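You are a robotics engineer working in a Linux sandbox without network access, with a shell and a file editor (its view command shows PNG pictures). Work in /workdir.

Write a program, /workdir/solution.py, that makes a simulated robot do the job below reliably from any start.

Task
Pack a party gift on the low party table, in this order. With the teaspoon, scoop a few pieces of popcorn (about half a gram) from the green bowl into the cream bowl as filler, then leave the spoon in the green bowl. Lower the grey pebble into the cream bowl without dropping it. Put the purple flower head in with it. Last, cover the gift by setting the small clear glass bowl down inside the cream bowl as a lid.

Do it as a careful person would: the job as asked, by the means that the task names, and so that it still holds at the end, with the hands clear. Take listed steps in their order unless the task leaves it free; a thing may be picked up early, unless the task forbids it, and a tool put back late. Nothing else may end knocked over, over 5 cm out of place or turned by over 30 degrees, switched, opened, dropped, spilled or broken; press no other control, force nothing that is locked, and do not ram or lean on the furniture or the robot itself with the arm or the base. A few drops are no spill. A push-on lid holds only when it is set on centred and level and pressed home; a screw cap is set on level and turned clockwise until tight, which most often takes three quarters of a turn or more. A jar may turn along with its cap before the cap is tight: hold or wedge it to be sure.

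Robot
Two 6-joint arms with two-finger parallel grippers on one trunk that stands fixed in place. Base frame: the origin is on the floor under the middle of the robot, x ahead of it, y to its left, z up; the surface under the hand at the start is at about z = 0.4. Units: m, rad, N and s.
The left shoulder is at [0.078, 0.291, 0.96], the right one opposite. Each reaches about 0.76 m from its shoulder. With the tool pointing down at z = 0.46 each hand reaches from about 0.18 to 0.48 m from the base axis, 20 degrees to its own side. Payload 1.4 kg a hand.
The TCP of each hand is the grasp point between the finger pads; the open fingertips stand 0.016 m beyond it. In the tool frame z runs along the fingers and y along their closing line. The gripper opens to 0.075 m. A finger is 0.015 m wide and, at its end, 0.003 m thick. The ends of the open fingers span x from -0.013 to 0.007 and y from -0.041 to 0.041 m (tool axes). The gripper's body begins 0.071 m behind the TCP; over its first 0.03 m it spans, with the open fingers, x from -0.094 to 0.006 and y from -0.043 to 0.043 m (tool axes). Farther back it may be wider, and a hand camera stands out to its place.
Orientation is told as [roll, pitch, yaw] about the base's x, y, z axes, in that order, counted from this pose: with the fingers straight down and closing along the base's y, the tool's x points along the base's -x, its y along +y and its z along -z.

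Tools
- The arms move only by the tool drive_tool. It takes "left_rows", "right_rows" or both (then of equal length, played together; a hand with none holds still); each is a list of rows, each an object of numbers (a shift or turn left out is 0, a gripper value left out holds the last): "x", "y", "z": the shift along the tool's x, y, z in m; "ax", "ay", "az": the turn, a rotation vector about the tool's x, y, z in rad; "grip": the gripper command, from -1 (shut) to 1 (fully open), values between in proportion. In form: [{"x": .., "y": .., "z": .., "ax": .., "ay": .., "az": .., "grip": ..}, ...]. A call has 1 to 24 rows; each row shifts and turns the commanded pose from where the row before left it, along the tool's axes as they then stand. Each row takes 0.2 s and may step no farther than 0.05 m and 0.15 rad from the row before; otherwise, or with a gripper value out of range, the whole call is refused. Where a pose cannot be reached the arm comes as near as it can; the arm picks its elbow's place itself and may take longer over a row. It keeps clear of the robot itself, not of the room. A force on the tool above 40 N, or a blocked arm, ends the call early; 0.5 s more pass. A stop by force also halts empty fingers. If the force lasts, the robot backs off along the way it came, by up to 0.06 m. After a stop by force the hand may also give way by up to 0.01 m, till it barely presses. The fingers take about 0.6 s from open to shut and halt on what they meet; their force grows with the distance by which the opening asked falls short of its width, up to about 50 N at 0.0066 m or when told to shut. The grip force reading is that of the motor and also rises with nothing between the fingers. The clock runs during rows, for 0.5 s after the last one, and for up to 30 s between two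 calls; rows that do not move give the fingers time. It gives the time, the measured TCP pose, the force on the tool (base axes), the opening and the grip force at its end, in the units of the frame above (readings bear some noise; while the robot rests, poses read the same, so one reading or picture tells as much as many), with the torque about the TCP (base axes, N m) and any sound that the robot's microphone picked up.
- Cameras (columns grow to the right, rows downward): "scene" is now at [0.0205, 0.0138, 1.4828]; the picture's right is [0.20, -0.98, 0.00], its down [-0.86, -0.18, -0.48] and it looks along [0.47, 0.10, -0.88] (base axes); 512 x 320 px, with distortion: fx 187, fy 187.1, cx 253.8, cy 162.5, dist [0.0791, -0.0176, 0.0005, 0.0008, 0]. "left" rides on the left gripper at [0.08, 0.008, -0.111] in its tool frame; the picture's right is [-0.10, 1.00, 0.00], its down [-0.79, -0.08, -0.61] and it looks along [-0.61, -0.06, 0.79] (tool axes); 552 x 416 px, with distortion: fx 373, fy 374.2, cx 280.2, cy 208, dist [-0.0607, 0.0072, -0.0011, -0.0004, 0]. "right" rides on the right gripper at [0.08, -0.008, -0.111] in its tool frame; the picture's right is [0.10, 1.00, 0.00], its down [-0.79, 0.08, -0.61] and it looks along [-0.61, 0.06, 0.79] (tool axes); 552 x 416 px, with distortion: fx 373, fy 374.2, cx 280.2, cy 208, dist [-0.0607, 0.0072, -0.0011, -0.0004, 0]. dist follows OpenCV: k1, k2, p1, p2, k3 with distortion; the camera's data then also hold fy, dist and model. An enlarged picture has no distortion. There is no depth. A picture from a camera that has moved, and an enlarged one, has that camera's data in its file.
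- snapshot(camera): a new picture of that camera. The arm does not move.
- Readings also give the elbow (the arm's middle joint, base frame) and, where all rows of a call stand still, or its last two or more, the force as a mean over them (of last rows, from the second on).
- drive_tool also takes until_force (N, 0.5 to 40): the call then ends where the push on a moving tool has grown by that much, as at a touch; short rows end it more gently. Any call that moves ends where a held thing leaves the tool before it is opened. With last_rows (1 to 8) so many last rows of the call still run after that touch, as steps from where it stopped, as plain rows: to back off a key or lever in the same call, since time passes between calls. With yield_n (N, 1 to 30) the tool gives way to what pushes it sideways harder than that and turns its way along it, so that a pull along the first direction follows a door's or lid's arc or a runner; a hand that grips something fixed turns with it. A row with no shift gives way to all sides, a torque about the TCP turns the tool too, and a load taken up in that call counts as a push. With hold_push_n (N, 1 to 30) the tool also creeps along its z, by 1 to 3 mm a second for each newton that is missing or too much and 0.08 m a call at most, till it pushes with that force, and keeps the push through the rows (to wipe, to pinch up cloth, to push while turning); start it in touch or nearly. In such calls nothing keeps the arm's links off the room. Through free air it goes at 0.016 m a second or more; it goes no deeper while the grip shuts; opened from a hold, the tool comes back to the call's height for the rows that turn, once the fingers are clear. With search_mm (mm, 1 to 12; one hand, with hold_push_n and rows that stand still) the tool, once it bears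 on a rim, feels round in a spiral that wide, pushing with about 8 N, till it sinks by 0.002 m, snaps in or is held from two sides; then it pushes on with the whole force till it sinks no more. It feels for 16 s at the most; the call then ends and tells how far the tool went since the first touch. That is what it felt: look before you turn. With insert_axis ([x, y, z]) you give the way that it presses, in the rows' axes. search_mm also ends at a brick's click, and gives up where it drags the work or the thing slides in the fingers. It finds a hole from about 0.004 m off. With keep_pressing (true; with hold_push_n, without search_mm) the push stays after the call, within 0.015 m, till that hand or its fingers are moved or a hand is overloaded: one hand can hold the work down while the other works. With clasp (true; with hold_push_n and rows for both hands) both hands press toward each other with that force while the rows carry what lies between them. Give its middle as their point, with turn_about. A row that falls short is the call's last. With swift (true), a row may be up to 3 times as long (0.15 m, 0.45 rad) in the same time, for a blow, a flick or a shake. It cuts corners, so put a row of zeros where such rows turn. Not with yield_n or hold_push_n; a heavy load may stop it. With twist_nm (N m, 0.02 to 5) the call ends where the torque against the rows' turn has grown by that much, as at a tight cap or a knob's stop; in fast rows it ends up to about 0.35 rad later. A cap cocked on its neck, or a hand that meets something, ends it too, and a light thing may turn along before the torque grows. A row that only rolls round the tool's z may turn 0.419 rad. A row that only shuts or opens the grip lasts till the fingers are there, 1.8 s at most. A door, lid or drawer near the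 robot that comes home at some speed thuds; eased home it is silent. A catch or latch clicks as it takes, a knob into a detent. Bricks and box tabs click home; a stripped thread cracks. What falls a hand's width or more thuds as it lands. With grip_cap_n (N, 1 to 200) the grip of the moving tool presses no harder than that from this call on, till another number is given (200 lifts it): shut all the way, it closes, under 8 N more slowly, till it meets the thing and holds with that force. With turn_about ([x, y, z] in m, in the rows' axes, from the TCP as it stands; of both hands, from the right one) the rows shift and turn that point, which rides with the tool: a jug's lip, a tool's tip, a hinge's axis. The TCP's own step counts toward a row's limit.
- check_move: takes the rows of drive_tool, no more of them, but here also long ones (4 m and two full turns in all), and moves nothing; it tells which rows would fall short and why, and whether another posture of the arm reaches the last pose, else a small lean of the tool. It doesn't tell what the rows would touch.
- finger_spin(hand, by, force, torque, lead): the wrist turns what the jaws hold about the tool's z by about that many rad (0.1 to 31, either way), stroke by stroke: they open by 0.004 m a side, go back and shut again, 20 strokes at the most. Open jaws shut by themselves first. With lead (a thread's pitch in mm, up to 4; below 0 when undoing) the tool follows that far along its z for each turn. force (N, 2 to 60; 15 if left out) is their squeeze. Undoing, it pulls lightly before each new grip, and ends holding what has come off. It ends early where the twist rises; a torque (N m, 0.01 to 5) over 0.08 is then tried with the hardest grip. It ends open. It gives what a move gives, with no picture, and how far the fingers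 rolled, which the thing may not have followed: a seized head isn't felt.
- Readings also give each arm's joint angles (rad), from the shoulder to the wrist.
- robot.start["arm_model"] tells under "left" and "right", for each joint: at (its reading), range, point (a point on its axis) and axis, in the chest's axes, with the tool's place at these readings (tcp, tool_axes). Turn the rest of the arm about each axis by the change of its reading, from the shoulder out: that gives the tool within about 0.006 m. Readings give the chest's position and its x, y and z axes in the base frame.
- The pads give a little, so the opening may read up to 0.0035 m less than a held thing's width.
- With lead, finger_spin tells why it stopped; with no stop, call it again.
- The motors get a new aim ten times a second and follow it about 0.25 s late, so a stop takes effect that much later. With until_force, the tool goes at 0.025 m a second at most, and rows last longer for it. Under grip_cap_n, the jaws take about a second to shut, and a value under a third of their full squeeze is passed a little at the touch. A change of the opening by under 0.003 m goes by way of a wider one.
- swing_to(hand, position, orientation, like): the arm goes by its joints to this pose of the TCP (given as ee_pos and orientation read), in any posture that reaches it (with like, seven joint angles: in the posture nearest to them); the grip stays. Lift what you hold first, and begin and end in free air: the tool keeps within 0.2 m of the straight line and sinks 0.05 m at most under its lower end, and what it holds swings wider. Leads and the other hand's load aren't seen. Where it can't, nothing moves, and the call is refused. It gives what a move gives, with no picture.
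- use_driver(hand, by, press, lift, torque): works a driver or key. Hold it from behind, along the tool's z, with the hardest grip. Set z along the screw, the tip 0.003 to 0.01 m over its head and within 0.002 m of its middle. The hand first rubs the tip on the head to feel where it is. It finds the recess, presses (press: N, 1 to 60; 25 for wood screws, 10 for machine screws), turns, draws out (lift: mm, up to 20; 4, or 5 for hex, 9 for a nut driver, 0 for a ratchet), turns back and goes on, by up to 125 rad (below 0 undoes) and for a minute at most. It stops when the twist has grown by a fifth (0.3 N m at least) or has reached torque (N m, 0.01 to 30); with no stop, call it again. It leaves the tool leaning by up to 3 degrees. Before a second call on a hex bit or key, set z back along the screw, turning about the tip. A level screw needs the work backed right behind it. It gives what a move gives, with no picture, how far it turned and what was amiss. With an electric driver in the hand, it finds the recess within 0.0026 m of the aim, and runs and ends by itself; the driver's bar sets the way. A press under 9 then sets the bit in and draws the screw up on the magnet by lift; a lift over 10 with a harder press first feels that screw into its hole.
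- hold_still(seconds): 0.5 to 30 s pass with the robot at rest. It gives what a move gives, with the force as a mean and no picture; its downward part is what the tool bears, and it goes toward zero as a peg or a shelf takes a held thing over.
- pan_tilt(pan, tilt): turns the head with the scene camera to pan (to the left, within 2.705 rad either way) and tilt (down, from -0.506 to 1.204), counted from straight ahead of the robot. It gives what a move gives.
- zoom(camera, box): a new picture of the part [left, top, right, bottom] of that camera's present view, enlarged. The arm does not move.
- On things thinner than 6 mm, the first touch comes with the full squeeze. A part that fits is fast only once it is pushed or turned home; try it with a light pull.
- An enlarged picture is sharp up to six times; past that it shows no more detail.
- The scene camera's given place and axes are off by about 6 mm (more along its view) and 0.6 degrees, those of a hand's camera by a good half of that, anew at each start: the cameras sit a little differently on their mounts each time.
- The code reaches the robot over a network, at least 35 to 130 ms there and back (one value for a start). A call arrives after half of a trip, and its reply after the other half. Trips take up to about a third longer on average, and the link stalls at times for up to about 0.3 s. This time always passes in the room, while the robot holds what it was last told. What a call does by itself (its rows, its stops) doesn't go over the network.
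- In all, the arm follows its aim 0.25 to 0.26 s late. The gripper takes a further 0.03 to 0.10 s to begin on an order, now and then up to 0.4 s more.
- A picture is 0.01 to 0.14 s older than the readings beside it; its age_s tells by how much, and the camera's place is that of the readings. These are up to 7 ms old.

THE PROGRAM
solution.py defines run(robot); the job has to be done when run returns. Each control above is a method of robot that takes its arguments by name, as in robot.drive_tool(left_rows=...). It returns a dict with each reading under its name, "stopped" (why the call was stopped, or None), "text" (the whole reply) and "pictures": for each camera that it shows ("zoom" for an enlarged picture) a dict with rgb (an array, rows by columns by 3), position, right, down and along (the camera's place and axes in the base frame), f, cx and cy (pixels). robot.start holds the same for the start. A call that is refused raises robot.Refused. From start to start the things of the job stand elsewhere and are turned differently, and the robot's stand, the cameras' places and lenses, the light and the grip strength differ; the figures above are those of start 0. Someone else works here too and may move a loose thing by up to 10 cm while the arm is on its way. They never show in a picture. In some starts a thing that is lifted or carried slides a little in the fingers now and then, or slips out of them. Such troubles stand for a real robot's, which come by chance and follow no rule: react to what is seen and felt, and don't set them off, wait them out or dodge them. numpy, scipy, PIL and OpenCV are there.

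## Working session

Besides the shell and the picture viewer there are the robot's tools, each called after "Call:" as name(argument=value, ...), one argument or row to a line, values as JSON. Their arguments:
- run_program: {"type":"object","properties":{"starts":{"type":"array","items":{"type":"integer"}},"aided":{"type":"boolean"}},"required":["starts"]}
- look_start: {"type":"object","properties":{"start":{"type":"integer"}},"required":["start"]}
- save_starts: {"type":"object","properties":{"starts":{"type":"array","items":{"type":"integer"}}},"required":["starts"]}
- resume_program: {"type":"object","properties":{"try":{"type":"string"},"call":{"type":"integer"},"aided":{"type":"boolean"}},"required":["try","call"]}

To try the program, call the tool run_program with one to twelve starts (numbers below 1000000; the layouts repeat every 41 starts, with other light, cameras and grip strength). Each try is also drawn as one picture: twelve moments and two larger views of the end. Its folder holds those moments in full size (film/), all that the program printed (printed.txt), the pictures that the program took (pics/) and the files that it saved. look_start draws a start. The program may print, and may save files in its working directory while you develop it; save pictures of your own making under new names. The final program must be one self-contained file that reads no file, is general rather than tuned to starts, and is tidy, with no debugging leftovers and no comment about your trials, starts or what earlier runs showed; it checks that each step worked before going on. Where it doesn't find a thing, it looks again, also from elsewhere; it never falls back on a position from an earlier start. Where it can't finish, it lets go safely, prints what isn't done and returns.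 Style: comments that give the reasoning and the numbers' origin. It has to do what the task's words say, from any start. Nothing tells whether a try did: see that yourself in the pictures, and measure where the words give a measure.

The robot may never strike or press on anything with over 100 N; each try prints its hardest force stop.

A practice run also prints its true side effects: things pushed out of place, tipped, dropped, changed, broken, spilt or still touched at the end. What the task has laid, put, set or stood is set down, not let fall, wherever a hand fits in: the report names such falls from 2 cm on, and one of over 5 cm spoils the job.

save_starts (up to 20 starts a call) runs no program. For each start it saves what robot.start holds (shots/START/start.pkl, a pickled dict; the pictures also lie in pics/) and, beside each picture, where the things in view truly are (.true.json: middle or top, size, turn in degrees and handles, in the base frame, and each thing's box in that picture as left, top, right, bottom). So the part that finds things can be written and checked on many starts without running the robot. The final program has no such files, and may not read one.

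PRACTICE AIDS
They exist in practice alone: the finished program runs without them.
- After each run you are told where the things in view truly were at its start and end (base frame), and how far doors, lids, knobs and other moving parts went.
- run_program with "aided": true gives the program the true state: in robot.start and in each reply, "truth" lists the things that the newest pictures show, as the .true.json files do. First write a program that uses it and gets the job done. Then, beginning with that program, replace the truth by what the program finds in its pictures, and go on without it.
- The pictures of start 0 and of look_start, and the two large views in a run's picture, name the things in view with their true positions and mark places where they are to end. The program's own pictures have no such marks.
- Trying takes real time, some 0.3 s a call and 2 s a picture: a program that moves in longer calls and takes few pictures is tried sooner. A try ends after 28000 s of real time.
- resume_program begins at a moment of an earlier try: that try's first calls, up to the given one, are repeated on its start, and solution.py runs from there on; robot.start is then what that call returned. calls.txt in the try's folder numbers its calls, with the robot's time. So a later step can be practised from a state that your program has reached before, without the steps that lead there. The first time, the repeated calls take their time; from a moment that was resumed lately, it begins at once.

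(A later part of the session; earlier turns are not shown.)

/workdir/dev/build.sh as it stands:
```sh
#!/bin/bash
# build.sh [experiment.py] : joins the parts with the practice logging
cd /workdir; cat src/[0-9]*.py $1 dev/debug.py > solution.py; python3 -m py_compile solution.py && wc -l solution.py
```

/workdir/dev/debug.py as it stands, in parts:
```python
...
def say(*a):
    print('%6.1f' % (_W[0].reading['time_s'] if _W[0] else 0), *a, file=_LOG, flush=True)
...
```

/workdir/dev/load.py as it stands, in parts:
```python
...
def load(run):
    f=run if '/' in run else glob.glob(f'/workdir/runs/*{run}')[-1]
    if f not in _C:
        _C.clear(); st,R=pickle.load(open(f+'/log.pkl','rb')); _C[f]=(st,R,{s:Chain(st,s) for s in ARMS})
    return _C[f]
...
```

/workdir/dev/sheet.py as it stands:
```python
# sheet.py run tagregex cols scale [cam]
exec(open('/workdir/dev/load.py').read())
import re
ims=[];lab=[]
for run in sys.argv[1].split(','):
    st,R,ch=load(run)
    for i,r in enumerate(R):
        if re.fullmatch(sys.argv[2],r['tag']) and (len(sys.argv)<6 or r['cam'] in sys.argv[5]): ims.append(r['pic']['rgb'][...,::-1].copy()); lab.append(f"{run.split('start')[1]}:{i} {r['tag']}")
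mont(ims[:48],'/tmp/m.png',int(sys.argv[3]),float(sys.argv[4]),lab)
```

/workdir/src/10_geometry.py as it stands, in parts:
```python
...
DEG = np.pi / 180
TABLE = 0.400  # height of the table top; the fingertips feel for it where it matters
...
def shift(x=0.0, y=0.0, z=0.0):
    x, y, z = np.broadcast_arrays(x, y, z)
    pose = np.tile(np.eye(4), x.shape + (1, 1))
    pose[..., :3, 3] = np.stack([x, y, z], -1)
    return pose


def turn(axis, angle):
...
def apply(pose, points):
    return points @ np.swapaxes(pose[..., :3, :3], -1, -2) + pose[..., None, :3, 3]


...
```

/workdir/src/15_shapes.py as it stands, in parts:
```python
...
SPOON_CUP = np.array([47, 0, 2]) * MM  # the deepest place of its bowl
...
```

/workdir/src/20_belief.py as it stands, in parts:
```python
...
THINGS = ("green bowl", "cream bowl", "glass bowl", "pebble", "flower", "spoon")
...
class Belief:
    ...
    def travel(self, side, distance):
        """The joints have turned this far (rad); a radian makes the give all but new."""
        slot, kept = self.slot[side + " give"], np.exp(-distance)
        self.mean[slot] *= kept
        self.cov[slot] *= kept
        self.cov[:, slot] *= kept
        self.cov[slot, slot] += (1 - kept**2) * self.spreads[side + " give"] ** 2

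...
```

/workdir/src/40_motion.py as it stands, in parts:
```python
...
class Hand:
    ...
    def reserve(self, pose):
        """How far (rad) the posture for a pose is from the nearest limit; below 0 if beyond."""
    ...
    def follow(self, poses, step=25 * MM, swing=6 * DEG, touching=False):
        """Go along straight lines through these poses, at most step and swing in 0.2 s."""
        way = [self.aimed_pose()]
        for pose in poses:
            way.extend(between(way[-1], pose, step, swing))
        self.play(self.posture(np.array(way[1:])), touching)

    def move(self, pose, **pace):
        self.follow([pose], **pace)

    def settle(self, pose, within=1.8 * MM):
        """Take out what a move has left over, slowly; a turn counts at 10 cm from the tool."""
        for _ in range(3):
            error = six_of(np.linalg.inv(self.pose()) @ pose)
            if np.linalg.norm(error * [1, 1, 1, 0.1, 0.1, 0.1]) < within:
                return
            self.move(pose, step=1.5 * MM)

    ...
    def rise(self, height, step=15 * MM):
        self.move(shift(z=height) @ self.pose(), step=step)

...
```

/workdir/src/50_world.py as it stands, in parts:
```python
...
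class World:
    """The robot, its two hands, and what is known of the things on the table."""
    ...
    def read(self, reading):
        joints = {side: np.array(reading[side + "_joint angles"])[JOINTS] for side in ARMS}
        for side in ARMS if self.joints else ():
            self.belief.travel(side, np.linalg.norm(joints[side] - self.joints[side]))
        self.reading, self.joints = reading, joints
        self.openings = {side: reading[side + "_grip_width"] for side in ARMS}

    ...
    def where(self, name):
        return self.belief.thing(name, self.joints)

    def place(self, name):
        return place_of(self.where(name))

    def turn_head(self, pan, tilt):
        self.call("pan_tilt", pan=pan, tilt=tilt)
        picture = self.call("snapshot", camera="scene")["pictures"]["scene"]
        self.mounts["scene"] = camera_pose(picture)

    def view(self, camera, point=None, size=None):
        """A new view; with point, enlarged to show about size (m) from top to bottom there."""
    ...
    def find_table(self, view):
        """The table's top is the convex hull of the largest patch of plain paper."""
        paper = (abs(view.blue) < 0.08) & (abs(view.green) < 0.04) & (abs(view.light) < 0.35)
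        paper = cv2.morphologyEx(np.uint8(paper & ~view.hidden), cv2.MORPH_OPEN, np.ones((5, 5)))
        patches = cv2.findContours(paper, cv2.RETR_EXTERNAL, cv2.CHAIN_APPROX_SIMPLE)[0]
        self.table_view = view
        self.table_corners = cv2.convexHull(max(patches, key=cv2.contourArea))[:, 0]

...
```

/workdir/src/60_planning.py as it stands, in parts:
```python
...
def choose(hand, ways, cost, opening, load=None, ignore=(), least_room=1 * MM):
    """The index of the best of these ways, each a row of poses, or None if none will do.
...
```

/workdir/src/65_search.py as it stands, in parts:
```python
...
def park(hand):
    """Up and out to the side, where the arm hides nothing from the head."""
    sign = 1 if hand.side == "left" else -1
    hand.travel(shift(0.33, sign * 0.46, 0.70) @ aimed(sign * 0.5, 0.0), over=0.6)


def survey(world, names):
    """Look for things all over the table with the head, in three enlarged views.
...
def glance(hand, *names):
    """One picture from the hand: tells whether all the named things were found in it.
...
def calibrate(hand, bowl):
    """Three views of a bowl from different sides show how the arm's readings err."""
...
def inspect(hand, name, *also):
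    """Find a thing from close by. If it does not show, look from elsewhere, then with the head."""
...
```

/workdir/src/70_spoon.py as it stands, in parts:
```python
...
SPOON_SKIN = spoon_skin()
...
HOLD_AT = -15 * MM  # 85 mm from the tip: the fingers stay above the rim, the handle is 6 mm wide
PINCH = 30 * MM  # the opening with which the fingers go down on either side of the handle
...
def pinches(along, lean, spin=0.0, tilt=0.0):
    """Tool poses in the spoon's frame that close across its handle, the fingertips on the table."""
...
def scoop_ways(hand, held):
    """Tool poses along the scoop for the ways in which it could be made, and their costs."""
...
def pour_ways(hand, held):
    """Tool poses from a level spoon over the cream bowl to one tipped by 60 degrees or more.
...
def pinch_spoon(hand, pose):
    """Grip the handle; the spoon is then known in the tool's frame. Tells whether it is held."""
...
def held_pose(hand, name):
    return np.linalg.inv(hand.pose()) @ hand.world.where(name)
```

```bash
cd /workdir && python3 dev/sheet.py 009_start8,009_start2 'count|load|held' 6 0.6 && cat dev/mont.py && python3 - <<'E'
exec(open('/workdir/dev/load.py').read())
st,R,ch=load('009_start8')
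print(R[-1]['truth'])
print(st.keys())
E
```

```text
import sys,cv2,numpy as np
def mont(files,out,cols=3,scale=1.0,labels=None):
    ims=[cv2.imread(f) if isinstance(f,str) else f for f in files]
    ims=[cv2.resize(i,None,fx=scale,fy=scale,interpolation=cv2.INTER_CUBIC if scale>1 else cv2.INTER_AREA) for i in ims]
    h=max(i.shape[0] for i in ims);w=max(i.shape[1] for i in ims)
    rows=(len(ims)+cols-1)//cols
    M=np.zeros((rows*h,cols*w,3),np.uint8)
    for k,i in enumerate(ims):
        i=i.copy()
        lab=labels[k] if labels else (files[k].split('/')[-1] if isinstance(files[k],str) else str(k))
        cv2.putText(i,lab,(3,14),0,0.45,(0,0,0),3);cv2.putText(i,lab,(3,14),0,0.45,(0,255,255),1)
        M[k//cols*h:k//cols*h+i.shape[0],k%cols*w:k%cols*w+i.shape[1]]=i
    cv2.imwrite(out,M)
if __name__=='__main__':
    mont(sys.argv[4:],sys.argv[1],int(sys.argv[2]),float(sys.argv[3]))
[{'name': 'teaspoon', 'centre': [0.414, 0.01, 0.508], 'size': [0.14, 0.029, 0.014], 'yaw': 42.0, 'tilt': 20, 'foot_top_z': [0.478, 0.538], 'handles': [[0.401, -0.002, 0.514]]}, {'name': 'snack bowl', 'centre': [0.433, -0.155, 0.431], 'size': [0.144, 0.14, 0.061], 'yaw': -7.0, 'tilt': 0, 'foot_top_z': [0.4, 0.461]}, {'name': 'snack bowl', 'centre': [0.45, 0.03, 0.431], 'size': [0.144, 0.14, 0.061], 'yaw': 180.0, 'tilt': 0, 'foot_top_z': [0.4, 0.461]}, {'name': 'painted pebble', 'centre': [0.491, 0.19, 0.416], 'size': [0.063, 0.041, 0.023], 'yaw': 180.0, 'tilt': 0, 'foot_top_z': [0.405, 0.428]}, {'name': 'fresh flower head', 'centre': [0.592, 0.248, 0.406], 'size': [0.048, 0.048, 0.012], 'yaw': -6.0, 'tilt': 0, 'foot_top_z': [0.4, 0.412]}, {'name': 'glass rinse bowl', 'centre': [0.49, 0.19, 0.42], 'size': [0.126, 0.12, 0.04], 'yaw': 180.0, 'tilt': 0, 'foot_top_z': [0.4, 0.44]}, {'name':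 'fine paint brush', 'centre': [0.363, 0.22, 0.403], 'size': [0.006, 0.005, 0.181], 'yaw': -1.0, 'tilt': 90, 'foot_top_z': [0.4, 0.405]}, {'name': 'fine paint brush', 'centre': [0.371, 0.222, 0.403], 'size': [0.006, 0.005, 0.177], 'yaw': -1.0, 'tilt': 90, 'foot_top_z': [0.4, 0.405]}, {'name': 'fine paint brush', 'centre': [0.378, 0.224, 0.403], 'size': [0.006, 0.005, 0.173], 'yaw': 0.0, 'tilt': 90, 'foot_top_z': [0.4, 0.405]}, {'name': 'fine paint brush', 'centre': [0.385, 0.226, 0.403], 'size': [0.006, 0.005, 0.169], 'yaw': 0.0, 'tilt': 90, 'foot_top_z': [0.4, 0.405]}, {'name': 'fine paint brush', 'centre': [0.392, 0.228, 0.403], 'size': [0.006, 0.005, 0.165], 'yaw': 0.0, 'tilt': 90, 'foot_top_z': [0.4, 0.405]}, {'name': 'fine paint brush', 'centre': [0.349, 0.226, 0.403], 'size': [0.006, 0.005, 0.169], 'yaw': -1.0, 'tilt': 90, 'foot_top_z': [0.4, 0.405]}, {'name': 'fine paint brush', 'centre': [0.356, 0.228, 0.403], 'size': [0.006, 0.005, 0.165], 'yaw': -1.0, 'tilt': 90, 'foot_top_z': [0.4, 0.405]}, {'name': 'glass goblet', 'centre': [0.688, 0.049, 0.49], 'size': [0.085, 0.085, 0.179], 'yaw': 100.0, 'tilt': 0, 'foot_top_z': [0.4, 0.579]}, {'name': 'flameless candle', 'centre': [0.723, -0.116, 0.473], 'size': [0.052, 0.051, 0.147], 'yaw': -30.0, 'tilt': 0, 'foot_top_z': [0.4, 0.547]}, {'name': 'candle switch', 'centre': [0.709, -0.141, 0.424], 'handles': [[0.708, -0.143, 0.424]], 'moves': 'slides', 'axis': [0.0, 0.0, 1.0], 'now': 0.009, 'shut_open': [0.0, 0.009]}]
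dict_keys(['stopped', 'text', 'time_s', 'left_ee_pos', 'left_orientation', 'left_ft_force', 'left_torque', 'left_grip_width', 'left_gripper_force', 'left_joint angles', 'left_elbow', 'right_ee_pos', 'right_orientation', 'right_ft_force', 'right_torque', 'right_grip_width', 'right_gripper_force', 'right_joint angles', 'right_elbow', 'chest position', 'chest axes', 'head pan, tilt', 'truth', 'pictures', 'arm_model'])
```

View /tmp/m.png

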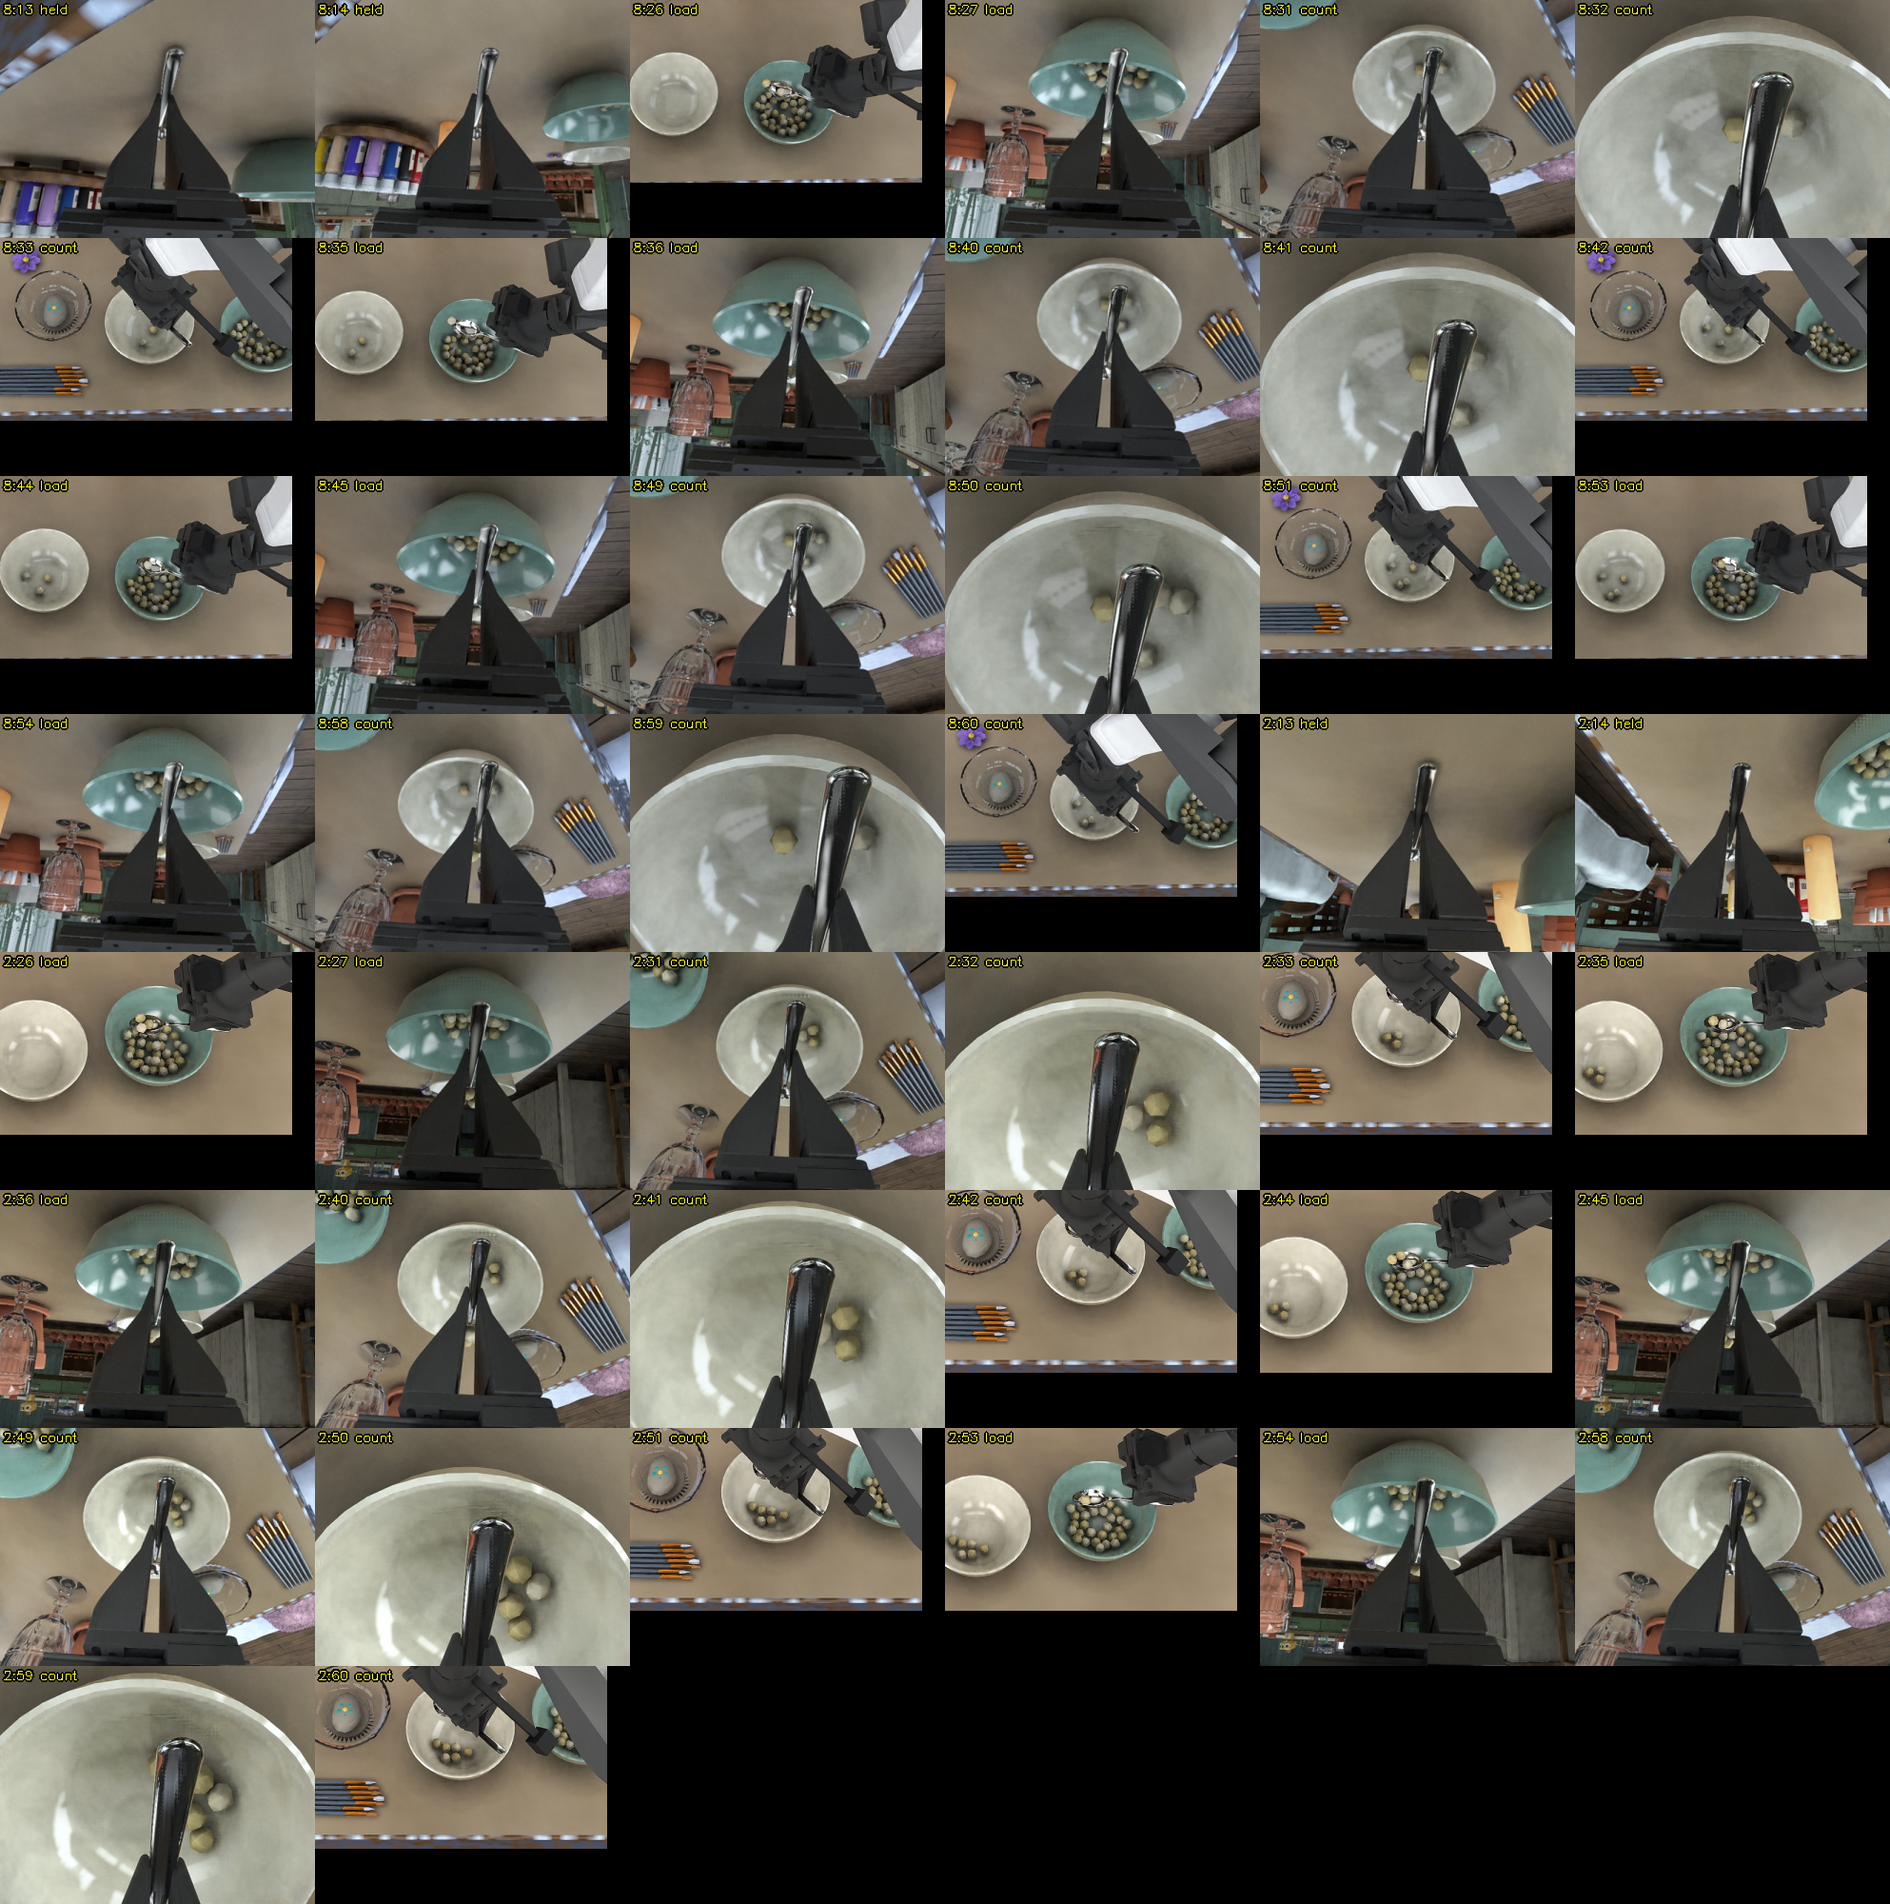

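```bash
cd /workdir && cat > dev/exp6.py <<'E'


def run(robot):
    w = World(robot); h = w.hands['right']; L = w.hands['left']
    for s in w.hands.values(): park(s)
    w.turn_head(0.0, 1.15); w.tag = 'survey'; w.find_table(w.view('scene', [.5, 0, TABLE], .7)); say(survey(w, THINGS))
    w.tag = 'cal'; calibrate(h, 'green bowl'); w.tag = 'spoon'
    lean = np.arange(20, 41, 5) * DEG; G = pinches(np.full(5, HOLD_AT), lean)
    for k in range(3):
        inspect(h, 'spoon'); P = w.where('spoon') @ G
        b = choose(h, np.stack([P, shift(z=.05) @ P], 1), abs(lean - 30 * DEG), PINCH); say('lean', lean[b] / DEG)
        if pinch_spoon(h, G[b]): break
    h.rise(.03, .005); h.rise(.06)
    held = held_pose(h, 'spoon'); load = apply(held, SPOON_SKIN[SPOON_SKIN[:, 0] < .02])
    for k in range(6):
        ways, cost = scoop_ways(h, held); b = choose(h, ways, cost, .004, load); say('scoop', b, cost[b])
        h.travel(ways[b, 0]); w.tag = 'over green'; say(glance(h, 'green bowl'))
        ways, cost = scoop_ways(h, held); W = ways[b]
        h.settle(W[0]); h.move(W[1], step=.01); h.settle(W[1])
        h.follow(W[2:], step=.004, swing=2.5 * DEG, touching=True)
        cup = apply(w.where('spoon'), SPOON_CUP[None])[0]
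        w.tag = 'load'; w.view('scene', cup, .15)
        spot = np.array([.44, -.30, .46]); part = np.linspace(0, 1, 5)
        W = shift(spot[0], spot[1], .49 - .04 * part) @ turn(Z, .3) @ turn(Y, -.12 + 1.15 * part) @ shift(*-SPOON_CUP) @ np.linalg.inv(held); say(h.reserve(W))
        h.move(W[0], step=.012, swing=3 * DEG); h.follow(W[1:], step=.008, swing=5 * DEG); h.follow(W[-2::-1])
    park(h); w.tag = 'end'; w.view('scene', [.45, -.25, .4], .35); w.view('scene', [.45, -.25, .4], .7)
E
dev/build.sh dev/exp6.py
```

```text
1396 solution.py
```

Call:
run_program(
  starts=[2],
  aided=true,
)

```text
start 2: the program ran to its end; ended at 61 s after 43 calls; force stops 0; side effects: teaspoon is still touched; picture: runs/010_start2/film.png
truly, at the start (base frame, m): teaspoon middle [0.491, -0.275, 0.407], turned -6.0 degrees; snack bowl middle [0.472, -0.137, 0.431], turned -6.0 degrees; snack bowl middle [0.45, 0.03, 0.431], turned 180.0 degrees; painted pebble middle [0.492, 0.189, 0.416], turned 180.0 degrees; fresh flower head middle [0.552, 0.319, 0.406], turned 44.0 degrees; glass rinse bowl middle [0.49, 0.19, 0.42], turned 180.0 degrees; fine paint brush middle [0.392, 0.227, 0.403], turned 0.0 degrees; fine paint brush middle [0.385, 0.225, 0.403], turned 0.0 degrees; fine paint brush middle [0.378, 0.223, 0.403], turned 0.0 degrees; fine paint brush middle [0.371, 0.221, 0.403], turned -1.0 degrees; fine paint brush middle [0.363, 0.219, 0.403], turned -1.0 degrees; fine paint brush middle [0.356, 0.227, 0.403], turned -1.0 degrees; fine paint brush middle [0.349, 0.225, 0.403], turned -1.0 degrees; glass goblet middle [0.688, 0.049, 0.49], turned 100.0 degrees; large clay pot middle [0.767, 0.193, 0.476], turned 33.0 degrees
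truly, at the end (base frame, m): teaspoon middle [0.409, -0.314, 0.494], turned 18.0 degrees; snack bowl middle [0.472, -0.137, 0.431], turned -6.0 degrees; snack bowl middle [0.45, 0.03, 0.431], turned 180.0 degrees; painted pebble middle [0.492, 0.189, 0.416], turned 180.0 degrees; fresh flower head middle [0.552, 0.319, 0.406], turned 44.0 degrees; glass rinse bowl middle [0.49, 0.19, 0.42], turned 180.0 degrees; fine paint brush middle [0.356, 0.227, 0.403], turned -1.0 degrees; fine paint brush middle [0.349, 0.225, 0.403], turned -1.0 degrees; candle switch middle [0.709, -0.142, 0.424], slid to 0.009 (shut 0.0, open 0.009); fine paint brush middle [0.392, 0.227, 0.403], turned 0.0 degrees; fine paint brush middle [0.385, 0.225, 0.403], turned 0.0 degrees; fine paint brush middle [0.378, 0.223, 0.403], turned 0.0 degrees; fine paint brush middle [0.371, 0.221, 0.403], turned -1.0 degrees; fine paint brush middle [0.363, 0.219, 0.403], turned -1.0 degrees; flameless candle middle [0.723, -0.116, 0.473], turned -30.0 degrees; paint bottle middle [0.816, -0.192, 0.497], turned 142.0 degrees
truly, parts that move: candle switch slides from 0 (shut) to 9 (open) mm: 9 at the start, 9 to 9 on the way, 9 at the end; flip lid turns from 0 (shut) to 150 (open) degrees: -0 at the start, -0 to -0 on the way, -0 at the end; flip lid turns from 0 (shut) to 150 (open) degrees: -0 at the start, -0 to -0 on the way, -0 at the end; flip lid turns from 0 (shut) to 150 (open) degrees: -0 at the start, -0 to -0 on the way, -0 at the end; flip lid turns from 0 (shut) to 150 (open) degrees: -0 at the start, -0 to -0 on the way, -0 at the end; flip lid turns from 0 (shut) to 150 (open) degrees: -0 at the start, -0 to -0 on the way, -0 at the end
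solution.py:1378: RuntimeWarning: invalid value encountered in cast
  say(self.side[0], 'T' if touching else ' ', 'n%d' % len(postures), 'at', place_of(self.pose()) * 1e3, 'err', (place_of(got) - place_of(want)) * 1e3, 'dq', np.round((self.joints - postures[-1]) * 1e3).astype(int), 'F', self.force, 'w %.1f' % (self.opening * 1e3))
ove(W[0], step=.012, swing=3 * DEG); h.follow(W[1:], step=.008, swing=5 * DEG); h.follow(W[-2::-1])
                                            ~~~~~~~~^^^^^^^^^^^^^^^^^^^^^^^^^^^^^^^^^
  File "solution.py", line 880, in follow
    self.play(self.posture(np.array(way[1:])), touching)
    ~~~~~~~~~^^^^^^^^^^^^^^^^^^^^^^^^^^^^^^^^^^^^^^^^^^^
  File "solution.py", line 1375, in _p
    try: _play(self, postures, touching, **o)
         ~~~~~^^^^^^^^^^^^^^^^^^^^^^^^^^^^^^^
  File "solution.py", line 845, in play
    raise Trouble("a pose is out of reach")
<run_path>.Trouble: a pose is out of reach
```

```bash
cd /workdir && python3 - <<'E'
import re
s=open('dev/exp6.py').read()
s=s.replace("spot = np.array([.44, -.30, .46])","spot = np.array([.49, -.28, .46])").replace("turn(Z, .3) @ turn(Y, -.12 + 1.15 * part)","turn(Z, .3) @ turn(Y, -.12 + .6 * part) @ turn(X, -1.1 * part)")
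s=s.replace("        h.move(W[0], step=.012, swing=3 * DEG); h.follow(W[1:]","""        ways, cost = pour_ways(h, held); ways = shift(*(spot - w.place('cream bowl')) * [1, 1, 0]) @ ways; W = ways[choose(h, ways, cost + 10 * (ways @ held)[:, -1, 2, 2], .004, apply(held, SPOON_SKIN))]
        h.move(W[0], step=.012, swing=3 * DEG); h.follow(W[1:]""")
open('dev/exp6.py','w').write(s)
E
dev/build.sh dev/exp6.py
```

```text
1397 solution.py
```

Call:
run_program(
  starts=[2],
  aided=true,
)

```text
start 2: the program ran to its end; ended at 222 s after 101 calls; force stops 0; side effects: snack bowl was pushed out of place; teaspoon is still touched; picture: runs/011_start2/film.png
truly, at the start (base frame, m): teaspoon middle [0.491, -0.275, 0.407], turned -6.0 degrees; snack bowl middle [0.472, -0.137, 0.431], turned -6.0 degrees; snack bowl middle [0.45, 0.03, 0.431], turned 180.0 degrees; painted pebble middle [0.492, 0.189, 0.416], turned 180.0 degrees; fresh flower head middle [0.552, 0.319, 0.406], turned 44.0 degrees; glass rinse bowl middle [0.49, 0.19, 0.42], turned 180.0 degrees; fine paint brush middle [0.392, 0.227, 0.403], turned 0.0 degrees; fine paint brush middle [0.385, 0.225, 0.403], turned 0.0 degrees; fine paint brush middle [0.378, 0.223, 0.403], turned 0.0 degrees; fine paint brush middle [0.371, 0.221, 0.403], turned -1.0 degrees; fine paint brush middle [0.363, 0.219, 0.403], turned -1.0 degrees; fine paint brush middle [0.356, 0.227, 0.403], turned -1.0 degrees; fine paint brush middle [0.349, 0.225, 0.403], turned -1.0 degrees; glass goblet middle [0.688, 0.049, 0.49], turned 100.0 degrees; large clay pot middle [0.767, 0.193, 0.476], turned 33.0 degrees
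truly, at the end (base frame, m): teaspoon middle [0.351, -0.461, 0.683], turned -29.0 degrees; snack bowl middle [0.397, -0.066, 0.431], turned 21.0 degrees; snack bowl middle [0.443, 0.071, 0.431], turned 173.0 degrees; painted pebble middle [0.492, 0.189, 0.416], turned 180.0 degrees; fresh flower head middle [0.552, 0.319, 0.406], turned 44.0 degrees; glass rinse bowl middle [0.49, 0.19, 0.42], turned 180.0 degrees; fine paint brush middle [0.356, 0.227, 0.403], turned -1.0 degrees; fine paint brush middle [0.349, 0.225, 0.403], turned -1.0 degrees; fine paint brush middle [0.392, 0.227, 0.403], turned 0.0 degrees; fine paint brush middle [0.385, 0.225, 0.403], turned 0.0 degrees; fine paint brush middle [0.378, 0.223, 0.403], turned 0.0 degrees; fine paint brush middle [0.371, 0.221, 0.403], turned -1.0 degrees; fine paint brush middle [0.363, 0.219, 0.403], turned -1.0 degrees
truly, parts that move: candle switch slides from 0 (shut) to 9 (open) mm: 9 at the start, 9 to 9 on the way, 9 at the end; flip lid turns from 0 (shut) to 150 (open) degrees: -0 at the start, -0 to -0 on the way, -0 at the end; flip lid turns from 0 (shut) to 150 (open) degrees: -0 at the start, -0 to -0 on the way, -0 at the end; flip lid turns from 0 (shut) to 150 (open) degrees: -0 at the start, -0 to -0 on the way, -0 at the end; flip lid turns from 0 (shut) to 150 (open) degrees: -0 at the start, -0 to -0 on the way, -0 at the end; flip lid turns from 0 (shut) to 150 (open) degrees: -0 at the start, -0 to -0 on the way, -0 at the end
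```

View /workdir/runs/011_start2/film.png

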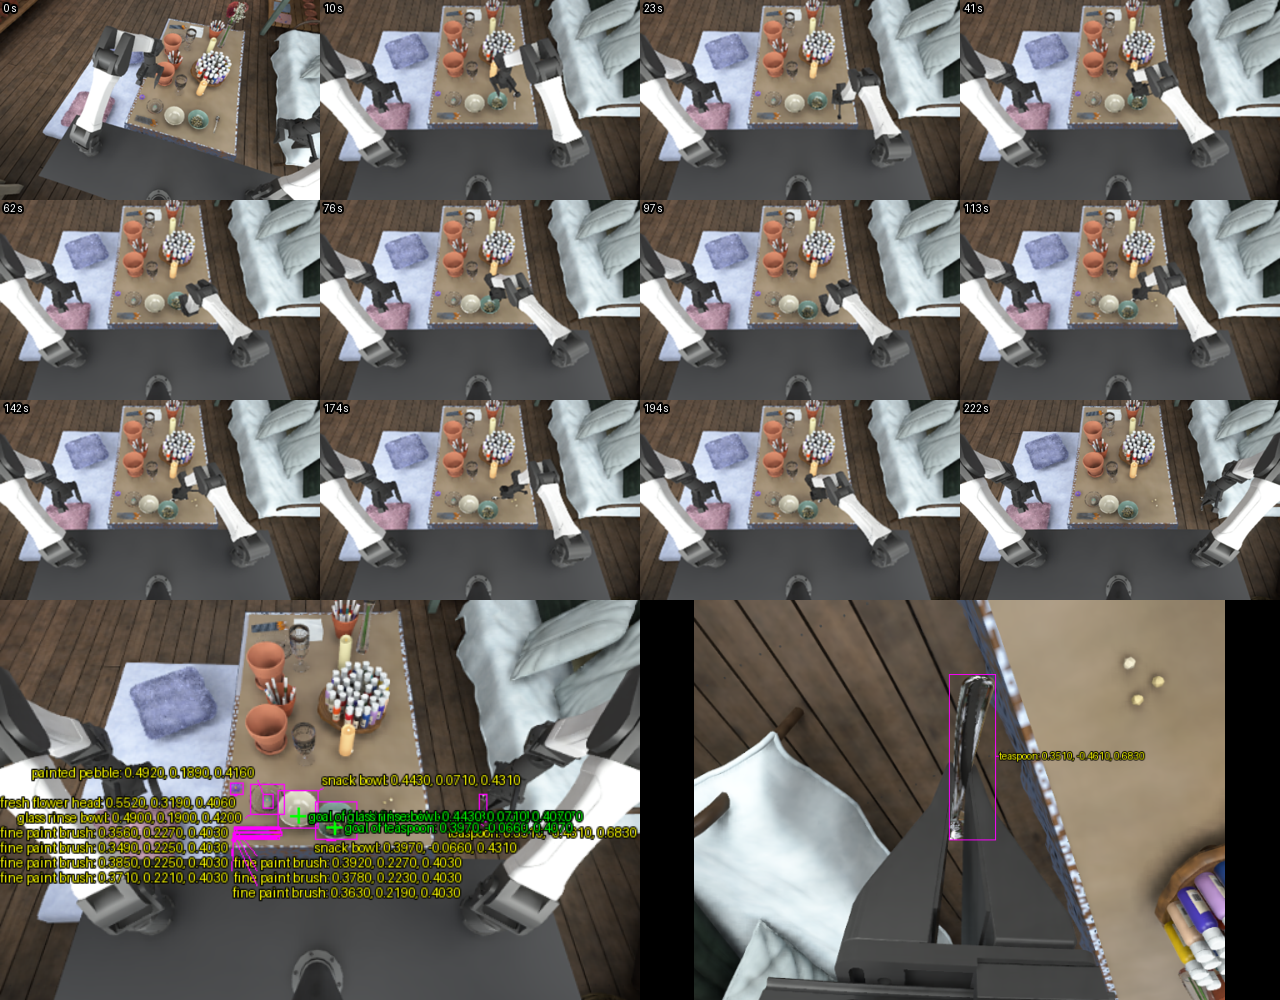

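```bash
cd /workdir && grep -v "^ *[0-9.]* r T" runs/011_start2/log.txt | cut -c1-190 | sed -n 25,110p
```

```text
  14.6   learn green bowl ok shown 1.00 share 1.00 d [-0.7  3.9  2.6] [ 0.6 -0.3  0.2] -> [ 465.8 -131.8  400. ] 0
  14.6   learn cream bowl ok shown 0.52 share 1.00 d [0.7 0.3 1.1] [ 0.2  0.1 -0.2] -> [445.3  35.  400.2] -0
  17.2 r   n9 at [ 471.9 -268.4  518.6] err [-0.   0.6  2.4] dq [  0 -20  34 -24  -1   6] F [-7.5 -0.1  5.5] w 75.1
  17.2 PIC 8 right spoon
  17.2   learn spoon ok shown 0.84 share 0.98 d [-2.  -7.  -0.6] [-0.3 -0.  -0.2] -> [ 477.9 -270.4  400. ] -5
  17.2 lean 29.999999999999996
  18.6 r grip 30 cap 200 -> 30.3 0.0
  20.9 r   n9 at [ 460.1 -267.7  464.7] err [ 2.9  2.7 -1.9] dq [  7  10 -18   2   3   3] F [-2.3 -1.1  5.5] w 30.3
  20.9 PIC 9 right spoon
  20.9   learn spoon ok shown 0.70 share 0.96 d [-2.5 -0.4 -0.9] [-0.1 -0.1 -0.2] -> [ 476.6 -269.2  400. ] -6
  22.7 r   n4 at [ 450.6 -270.2  435. ] err [-5.4 -2.9  0.1] dq [-6 -7 16  7 -1 -3] F [-3.5  0.2  6.1] w 30.3
  24.3 r   n5 at [ 460.2 -266.2  435.9] err [4.  1.1 1.2] dq [ 2  0 -8 -2  1  0] F [-0.9 -0.2  3.8] w 30.3
  25.5 r   n3 at [ 456.1 -267.   433.9] err [-0.1  0.2 -0.9] dq [-3  3 -5  3 -8  2] F [0.6 0.2 1.5] w 30.3
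  26.6 r   n3 at [ 453.3 -267.7  422.4] err [-2.9 -0.4 -0.5] dq [ 1 -1  9 -5  1 -7] F [-0.7  0.   5.7] w 30.3
  31.2 TOUCH -3.5207589442137754
  32.3 r grip 0 cap 200 -> 5.4 58.3
  34.4 r   n7 at [ 460.9 -264.5  443.3] err [ 0.   0.9 -0.9] dq [ 2  3 -6  4  2  9] F [ 2.1 -0.7 -4. ] w 5.4
  35.8 r   n4 at [ 460.1 -262.7  502.6] err [-0.6  2.  -0.5] dq [ 5  2  1 -4  0  0] F [ 1.5 -1.  -4.2] w 5.4
  35.8 scoop 292 0.042173047639603056
  41.3 r   n12 at [ 464.3 -193.9  545.6] err [ 2.1 -3.2  1. ] dq [-9 -5  7 -7  0 -4] F [-6.5 -3.2  4.5] w 5.4
  41.3 PIC 10 right over green
  41.3   learn green bowl ok shown 0.61 share 0.94 d [-2.3  2.4  0.2] [0.1 0.2 0.1] -> [ 458.7 -131.7  399.8] -0
  41.3 True
  43.1 r   n5 at [ 462.2 -189.9  545.5] err [0.6 0.2 0.6] dq [  0   5 -15  14   2   3] F [-3.5 -3.2  3.4] w 5.4
  44.7 r   n5 at [ 460.9 -189.2  498.1] err [-0.5  0.6  0.3] dq [ 2 -5 10 -7  2  0] F [-5.9 -3.1  5.8] w 5.4
  52.8 PIC 11 scene load
  52.8 [0.  0.2 0.4 0.4 0.2]
  57.1 r   n18 at [ 425.8 -336.2  490.5] err [-1.2 -0.6 -1.9] dq [-1  4 -8 14  3 -7] F [ 0.7  0.8 -3.2] w 5.4
  62.3 r   n23 at [ 445.7 -301.5  497.2] err [ 1.2 -0.4  0.7] dq [-3 -2  1 -6 -3  0] F [-0.5  0.2  4.9] w 5.4
  66.9 r   n20 at [ 426.4 -336.4  492.7] err [-0.6 -0.6  0.4] dq [  2  -2  10 -13   8  -3] F [0.7 1.  1.5] w 5.4
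  66.9 scoop 292 0.042173047639603056
  70.1 r   n12 at [ 465.1 -195.5  548.2] err [ 3.4 -5.4  3.4] dq [-8 -2 -4  6 20 -2] F [ 2.2  0.3 -0.8] w 5.4
  70.1 PIC 12 right over green
  70.1 False
  71.8 r   n5 at [ 460.2 -194.8  543.8] err [-1.5 -4.7 -1.2] dq [-4  2  9 -6 12  0] F [ 0.3 -4.2  3. ] w 5.4
  73.2 r   n4 at [ 461.2 -190.9  547. ] err [-0.4 -0.8  2. ] dq [ 1 -2 -2 11  6  2] F [-0.9 -2.2  0.1] w 5.4
  74.1 r   n2 at [ 460.8 -189.2  543.8] err [-0.8  1.  -1.1] dq [ 1  0  3 -3 -7 -7] F [-2.2 -2.6  2.9] w 5.4
  75.8 r   n5 at [ 463.9 -181.4  497.1] err [ 2.3  8.8 -0.6] dq [ 11  12 -34  10 -14   7] F [-7.5 -7.   6.9] w 5.4
  77.7 r   n7 at [ 458.7 -188.3  495.8] err [-2.9  1.9 -2.1] dq [  1  -7  20 -14 -18   0] F [ 4.4  3.2 -5.6] w 5.4
  78.9 r   n3 at [ 461.  -188.5  497.7] err [-0.6  1.6 -0.2] dq [ 1 -4  6 -4 -9  2] F [-7.9 -3.   6.1] w 5.4
  79.8 r   n2 at [ 462.5 -189.6  498.2] err [0.9 0.6 0.3] dq [ 1  2 -6  3  1 -5] F [-7.1 -3.8  6.6] w 5.4
  88.0 PIC 13 scene load
  88.0 [0.  0.2 0.4 0.4 0.2]
  92.3 r   n18 at [ 424.9 -333.9  492.7] err [-2.1  2.   0.4] dq [ 6 -3 12 -9  6  7] F [ 0.2  0.3 -3.9] w 5.4
  97.5 r   n23 at [ 445.8 -302.2  495.8] err [ 1.3 -1.1 -0.7] dq [-6  0 -2 -1 -8 -7] F [-1.3  0.9  3.5] w 5.4
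 102.0 r   n20 at [ 427.4 -335.5  493.1] err [0.4 0.4 0.9] dq [  6  -3  10 -16  11   2] F [-1.3 -0.1  2.8] w 5.4
 102.0 scoop 292 0.042173047639603056
 105.2 r   n12 at [ 462.3 -190.2  548. ] err [ 0.7 -0.1  3.1] dq [ -4 -16  17  -6  -9   0] F [-1.2 -0.4  0.1] w 5.4
 105.2 PIC 14 right over green
 105.2 False
 106.5 r   n3 at [ 461.3 -190.5  543.2] err [-0.3 -0.4 -1.7] dq [-1  2  3 -8 -2  0] F [-4.6 -2.   4.3] w 5.4
 108.0 r   n5 at [ 462.  -188.8  498.1] err [0.4 1.4 0.2] dq [  3   7 -17  12   1   2] F [-7.4 -5.   8.2] w 5.4
 116.2 PIC 15 scene load
 116.2 [0.  0.2 0.4 0.4 0.2]
 120.5 r   n18 at [ 424.4 -336.7  492.6] err [-2.6 -0.9  0.2] dq [ -1  -5   5  14   4 -15] F [ 0.4  0.5 -3. ] w 5.4
 125.7 r   n23 at [ 447.4 -300.9  496.6] err [2.9 0.2 0.1] dq [-4 -2 -9  9 -5  4] F [-0.7 -0.1  3.2] w 5.4
 130.2 r   n20 at [ 427.7 -336.8  493.1] err [ 0.6 -0.9  0.9] dq [  2  -3   7 -11   9   0] F [-1.6  0.5  3.8] w 5.4
 130.2 scoop 292 0.042173047639603056
 133.4 r   n12 at [ 460.3 -188.9  548.3] err [-1.3  1.3  3.5] dq [  1 -21  28 -10  -9   3] F [-7.7 -5.3  6.5] w 5.4
 133.4 PIC 16 right over green
 133.4 False
 134.9 r   n3 at [ 462.1 -189.8  543.9] err [ 0.5  0.3 -0.9] dq [ 1  3 -2 -3  1 -7] F [-6.8 -3.9  6.4] w 5.4
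 136.5 r   n5 at [ 460.8 -190.1  497.3] err [-0.8  0.1 -0.6] dq [ 3  2  1 -2  5  2] F [-7.2 -3.5  4.9] w 5.4
 144.6 PIC 17 scene load
 144.6 [0.  0.2 0.4 0.4 0.2]
 149.0 r   n18 at [ 426.4 -337.2  492.6] err [-0.7 -1.4  0.3] dq [-3 -2  3  1  2  0] F [ 1.7 -0.1 -2.4] w 5.4
 154.3 r   n24 at [ 445.9 -301.   495.4] err [ 1.5  0.2 -1.1] dq [-3  0 -6  8 -8 -1] F [-1.9 -0.1  6.7] w 5.4
 158.9 r   n20 at [ 426.1 -334.9  492.9] err [-0.8  1.   0.6] dq [  6  -3  12 -14   9   0] F [-1.4  1.   2.6] w 5.4
 158.9 scoop 292 0.042173047639603056
 162.3 r   n12 at [ 463.1 -190.5  546.7] err [ 1.5 -0.4  1.9] dq [-3 -7  5 -3 -2  2] F [-8.  -4.4  7.1] w 5.4
 162.3 PIC 18 right over green
 162.3 False
 163.3 r   n2 at [ 462.6 -189.6  545.6] err [1.  0.5 0.8] dq [-1 -5  5 -5 -4 -4] F [-0.1  0.5  1.4] w 5.4
 164.9 r   n5 at [ 458.7 -190.4  497. ] err [-2.9 -0.2 -0.9] dq [ 3 -4 16 -7  0  0] F [-6.9 -5.3  7. ] w 5.4
 166.1 r   n3 at [ 461.7 -191.7  497.4] err [ 0.1 -1.6 -0.5] dq [-3  5 -8  5  1  2] F [-3.4 -1.8  2.9] w 5.4
 174.2 PIC 19 scene load
 174.2 [0.  0.2 0.4 0.4 0.2]
 178.6 r   n18 at [ 429.  -336.1  492.7] err [ 2.1 -0.3  0.4] dq [  2  -3 -12  24   2  -5] F [ 1.   0.8 -5.2] w 5.4
 183.7 r   n23 at [ 444.3 -300.9  496.2] err [-0.2  0.2 -0.2] dq [ -1   0   8 -18  -8  -7] F [-1.4 -0.1  4.6] w 5.4
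 188.3 r   n20 at [ 427.3 -335.7  494.2] err [0.3 0.2 2. ] dq [  7  -7  17 -23  16   9] F [-0.5  0.8  2.6] w 5.4
 188.3 scoop 292 0.042173047639603056
 191.6 r   n12 at [ 461.1 -188.8  546.6] err [-0.5  1.3  1.7] dq [  1 -12  16  -8  -7   2] F [-5.  -3.4  2.6] w 5.4
 191.6 PIC 20 right over green
 191.6 False
 192.7 r   n2 at [ 461.7 -189.1  544.4] err [ 0.1  1.  -0.5] dq [ 1  2 -4  2 -4 -4] F [-6.9 -2.8  5.3] w 5.4
 194.2 r   n5 at [ 460.9 -190.7  498.9] err [-0.8 -0.5  1.1] dq [  1 -11  22 -12   3   0] F [-0.4  0.2  0.8] w 5.4
```

```bash
cd /workdir && python3 dev/sheet.py 011_start2 'load|over green|end' 5 0.7 && python3 - <<'E'
exec(open('/workdir/dev/load.py').read())
st,R,ch=load('011_start2')
for i,r in enumerate(R):
    print(i,r['tag'],r['t'],[ (t['centre'][:2],t['yaw']) for t in r['truth'] if t['name']=='snack bowl'])
E
```

```text
0  5.1 [([0.472, -0.137], -6.0), ([0.45, 0.03], 180.0)]
1 survey 5.1 [([0.472, -0.137], -6.0), ([0.45, 0.03], 180.0)]
2 survey 5.1 [([0.472, -0.137], -6.0), ([0.45, 0.03], 180.0)]
3 survey 5.1 [([0.472, -0.137], -6.0), ([0.45, 0.03], 180.0)]
4 survey 5.1 [([0.472, -0.137], -6.0), ([0.45, 0.03], 180.0)]
5 cal 10.3 [([0.472, -0.137], -6.0), ([0.45, 0.03], 180.0)]
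6 cal 12.0 [([0.472, -0.137], -6.0), ([0.45, 0.03], 180.0)]
7 cal 14.6 [([0.472, -0.137], -6.0), ([0.45, 0.03], 180.0)]
8 spoon 17.2 [([0.472, -0.137], -6.0), ([0.45, 0.03], 180.0)]
9 spoon 20.9 [([0.472, -0.137], -6.0), ([0.45, 0.03], 180.0)]
10 over green 41.3 [([0.472, -0.137], -6.0), ([0.45, 0.03], 180.0)]
11 load 52.8 [([0.472, -0.137], -6.0), ([0.45, 0.03], 180.0)]
12 over green 70.1 [([0.45, -0.095], -5.0), ([0.447, 0.049], 176.0)]
13 load 88.0 [([0.399, -0.066], 22.0), ([0.443, 0.071], 173.0)]
14 over green 105.2 [([0.399, -0.066], 22.0), ([0.443, 0.071], 173.0)]
15 load 116.2 [([0.398, -0.066], 21.0), ([0.443, 0.071], 173.0)]
16 over green 133.4 [([0.398, -0.066], 21.0), ([0.443, 0.071], 173.0)]
17 load 144.6 [([0.398, -0.066], 21.0), ([0.443, 0.071], 173.0)]
18 over green 162.3 [([0.398, -0.066], 21.0), ([0.443, 0.071], 173.0)]
19 load 174.2 [([0.398, -0.066], 21.0), ([0.443, 0.071], 173.0)]
20 over green 191.6 [([0.398, -0.066], 21.0), ([0.443, 0.071], 173.0)]
21 load 202.7 [([0.397, -0.066], 21.0), ([0.443, 0.071], 173.0)]
22 end 221.5 [([0.397, -0.066], 21.0), ([0.443, 0.071], 173.0)]
23 end 221.5 [([0.397, -0.066], 21.0), ([0.443, 0.071], 173.0)]
```

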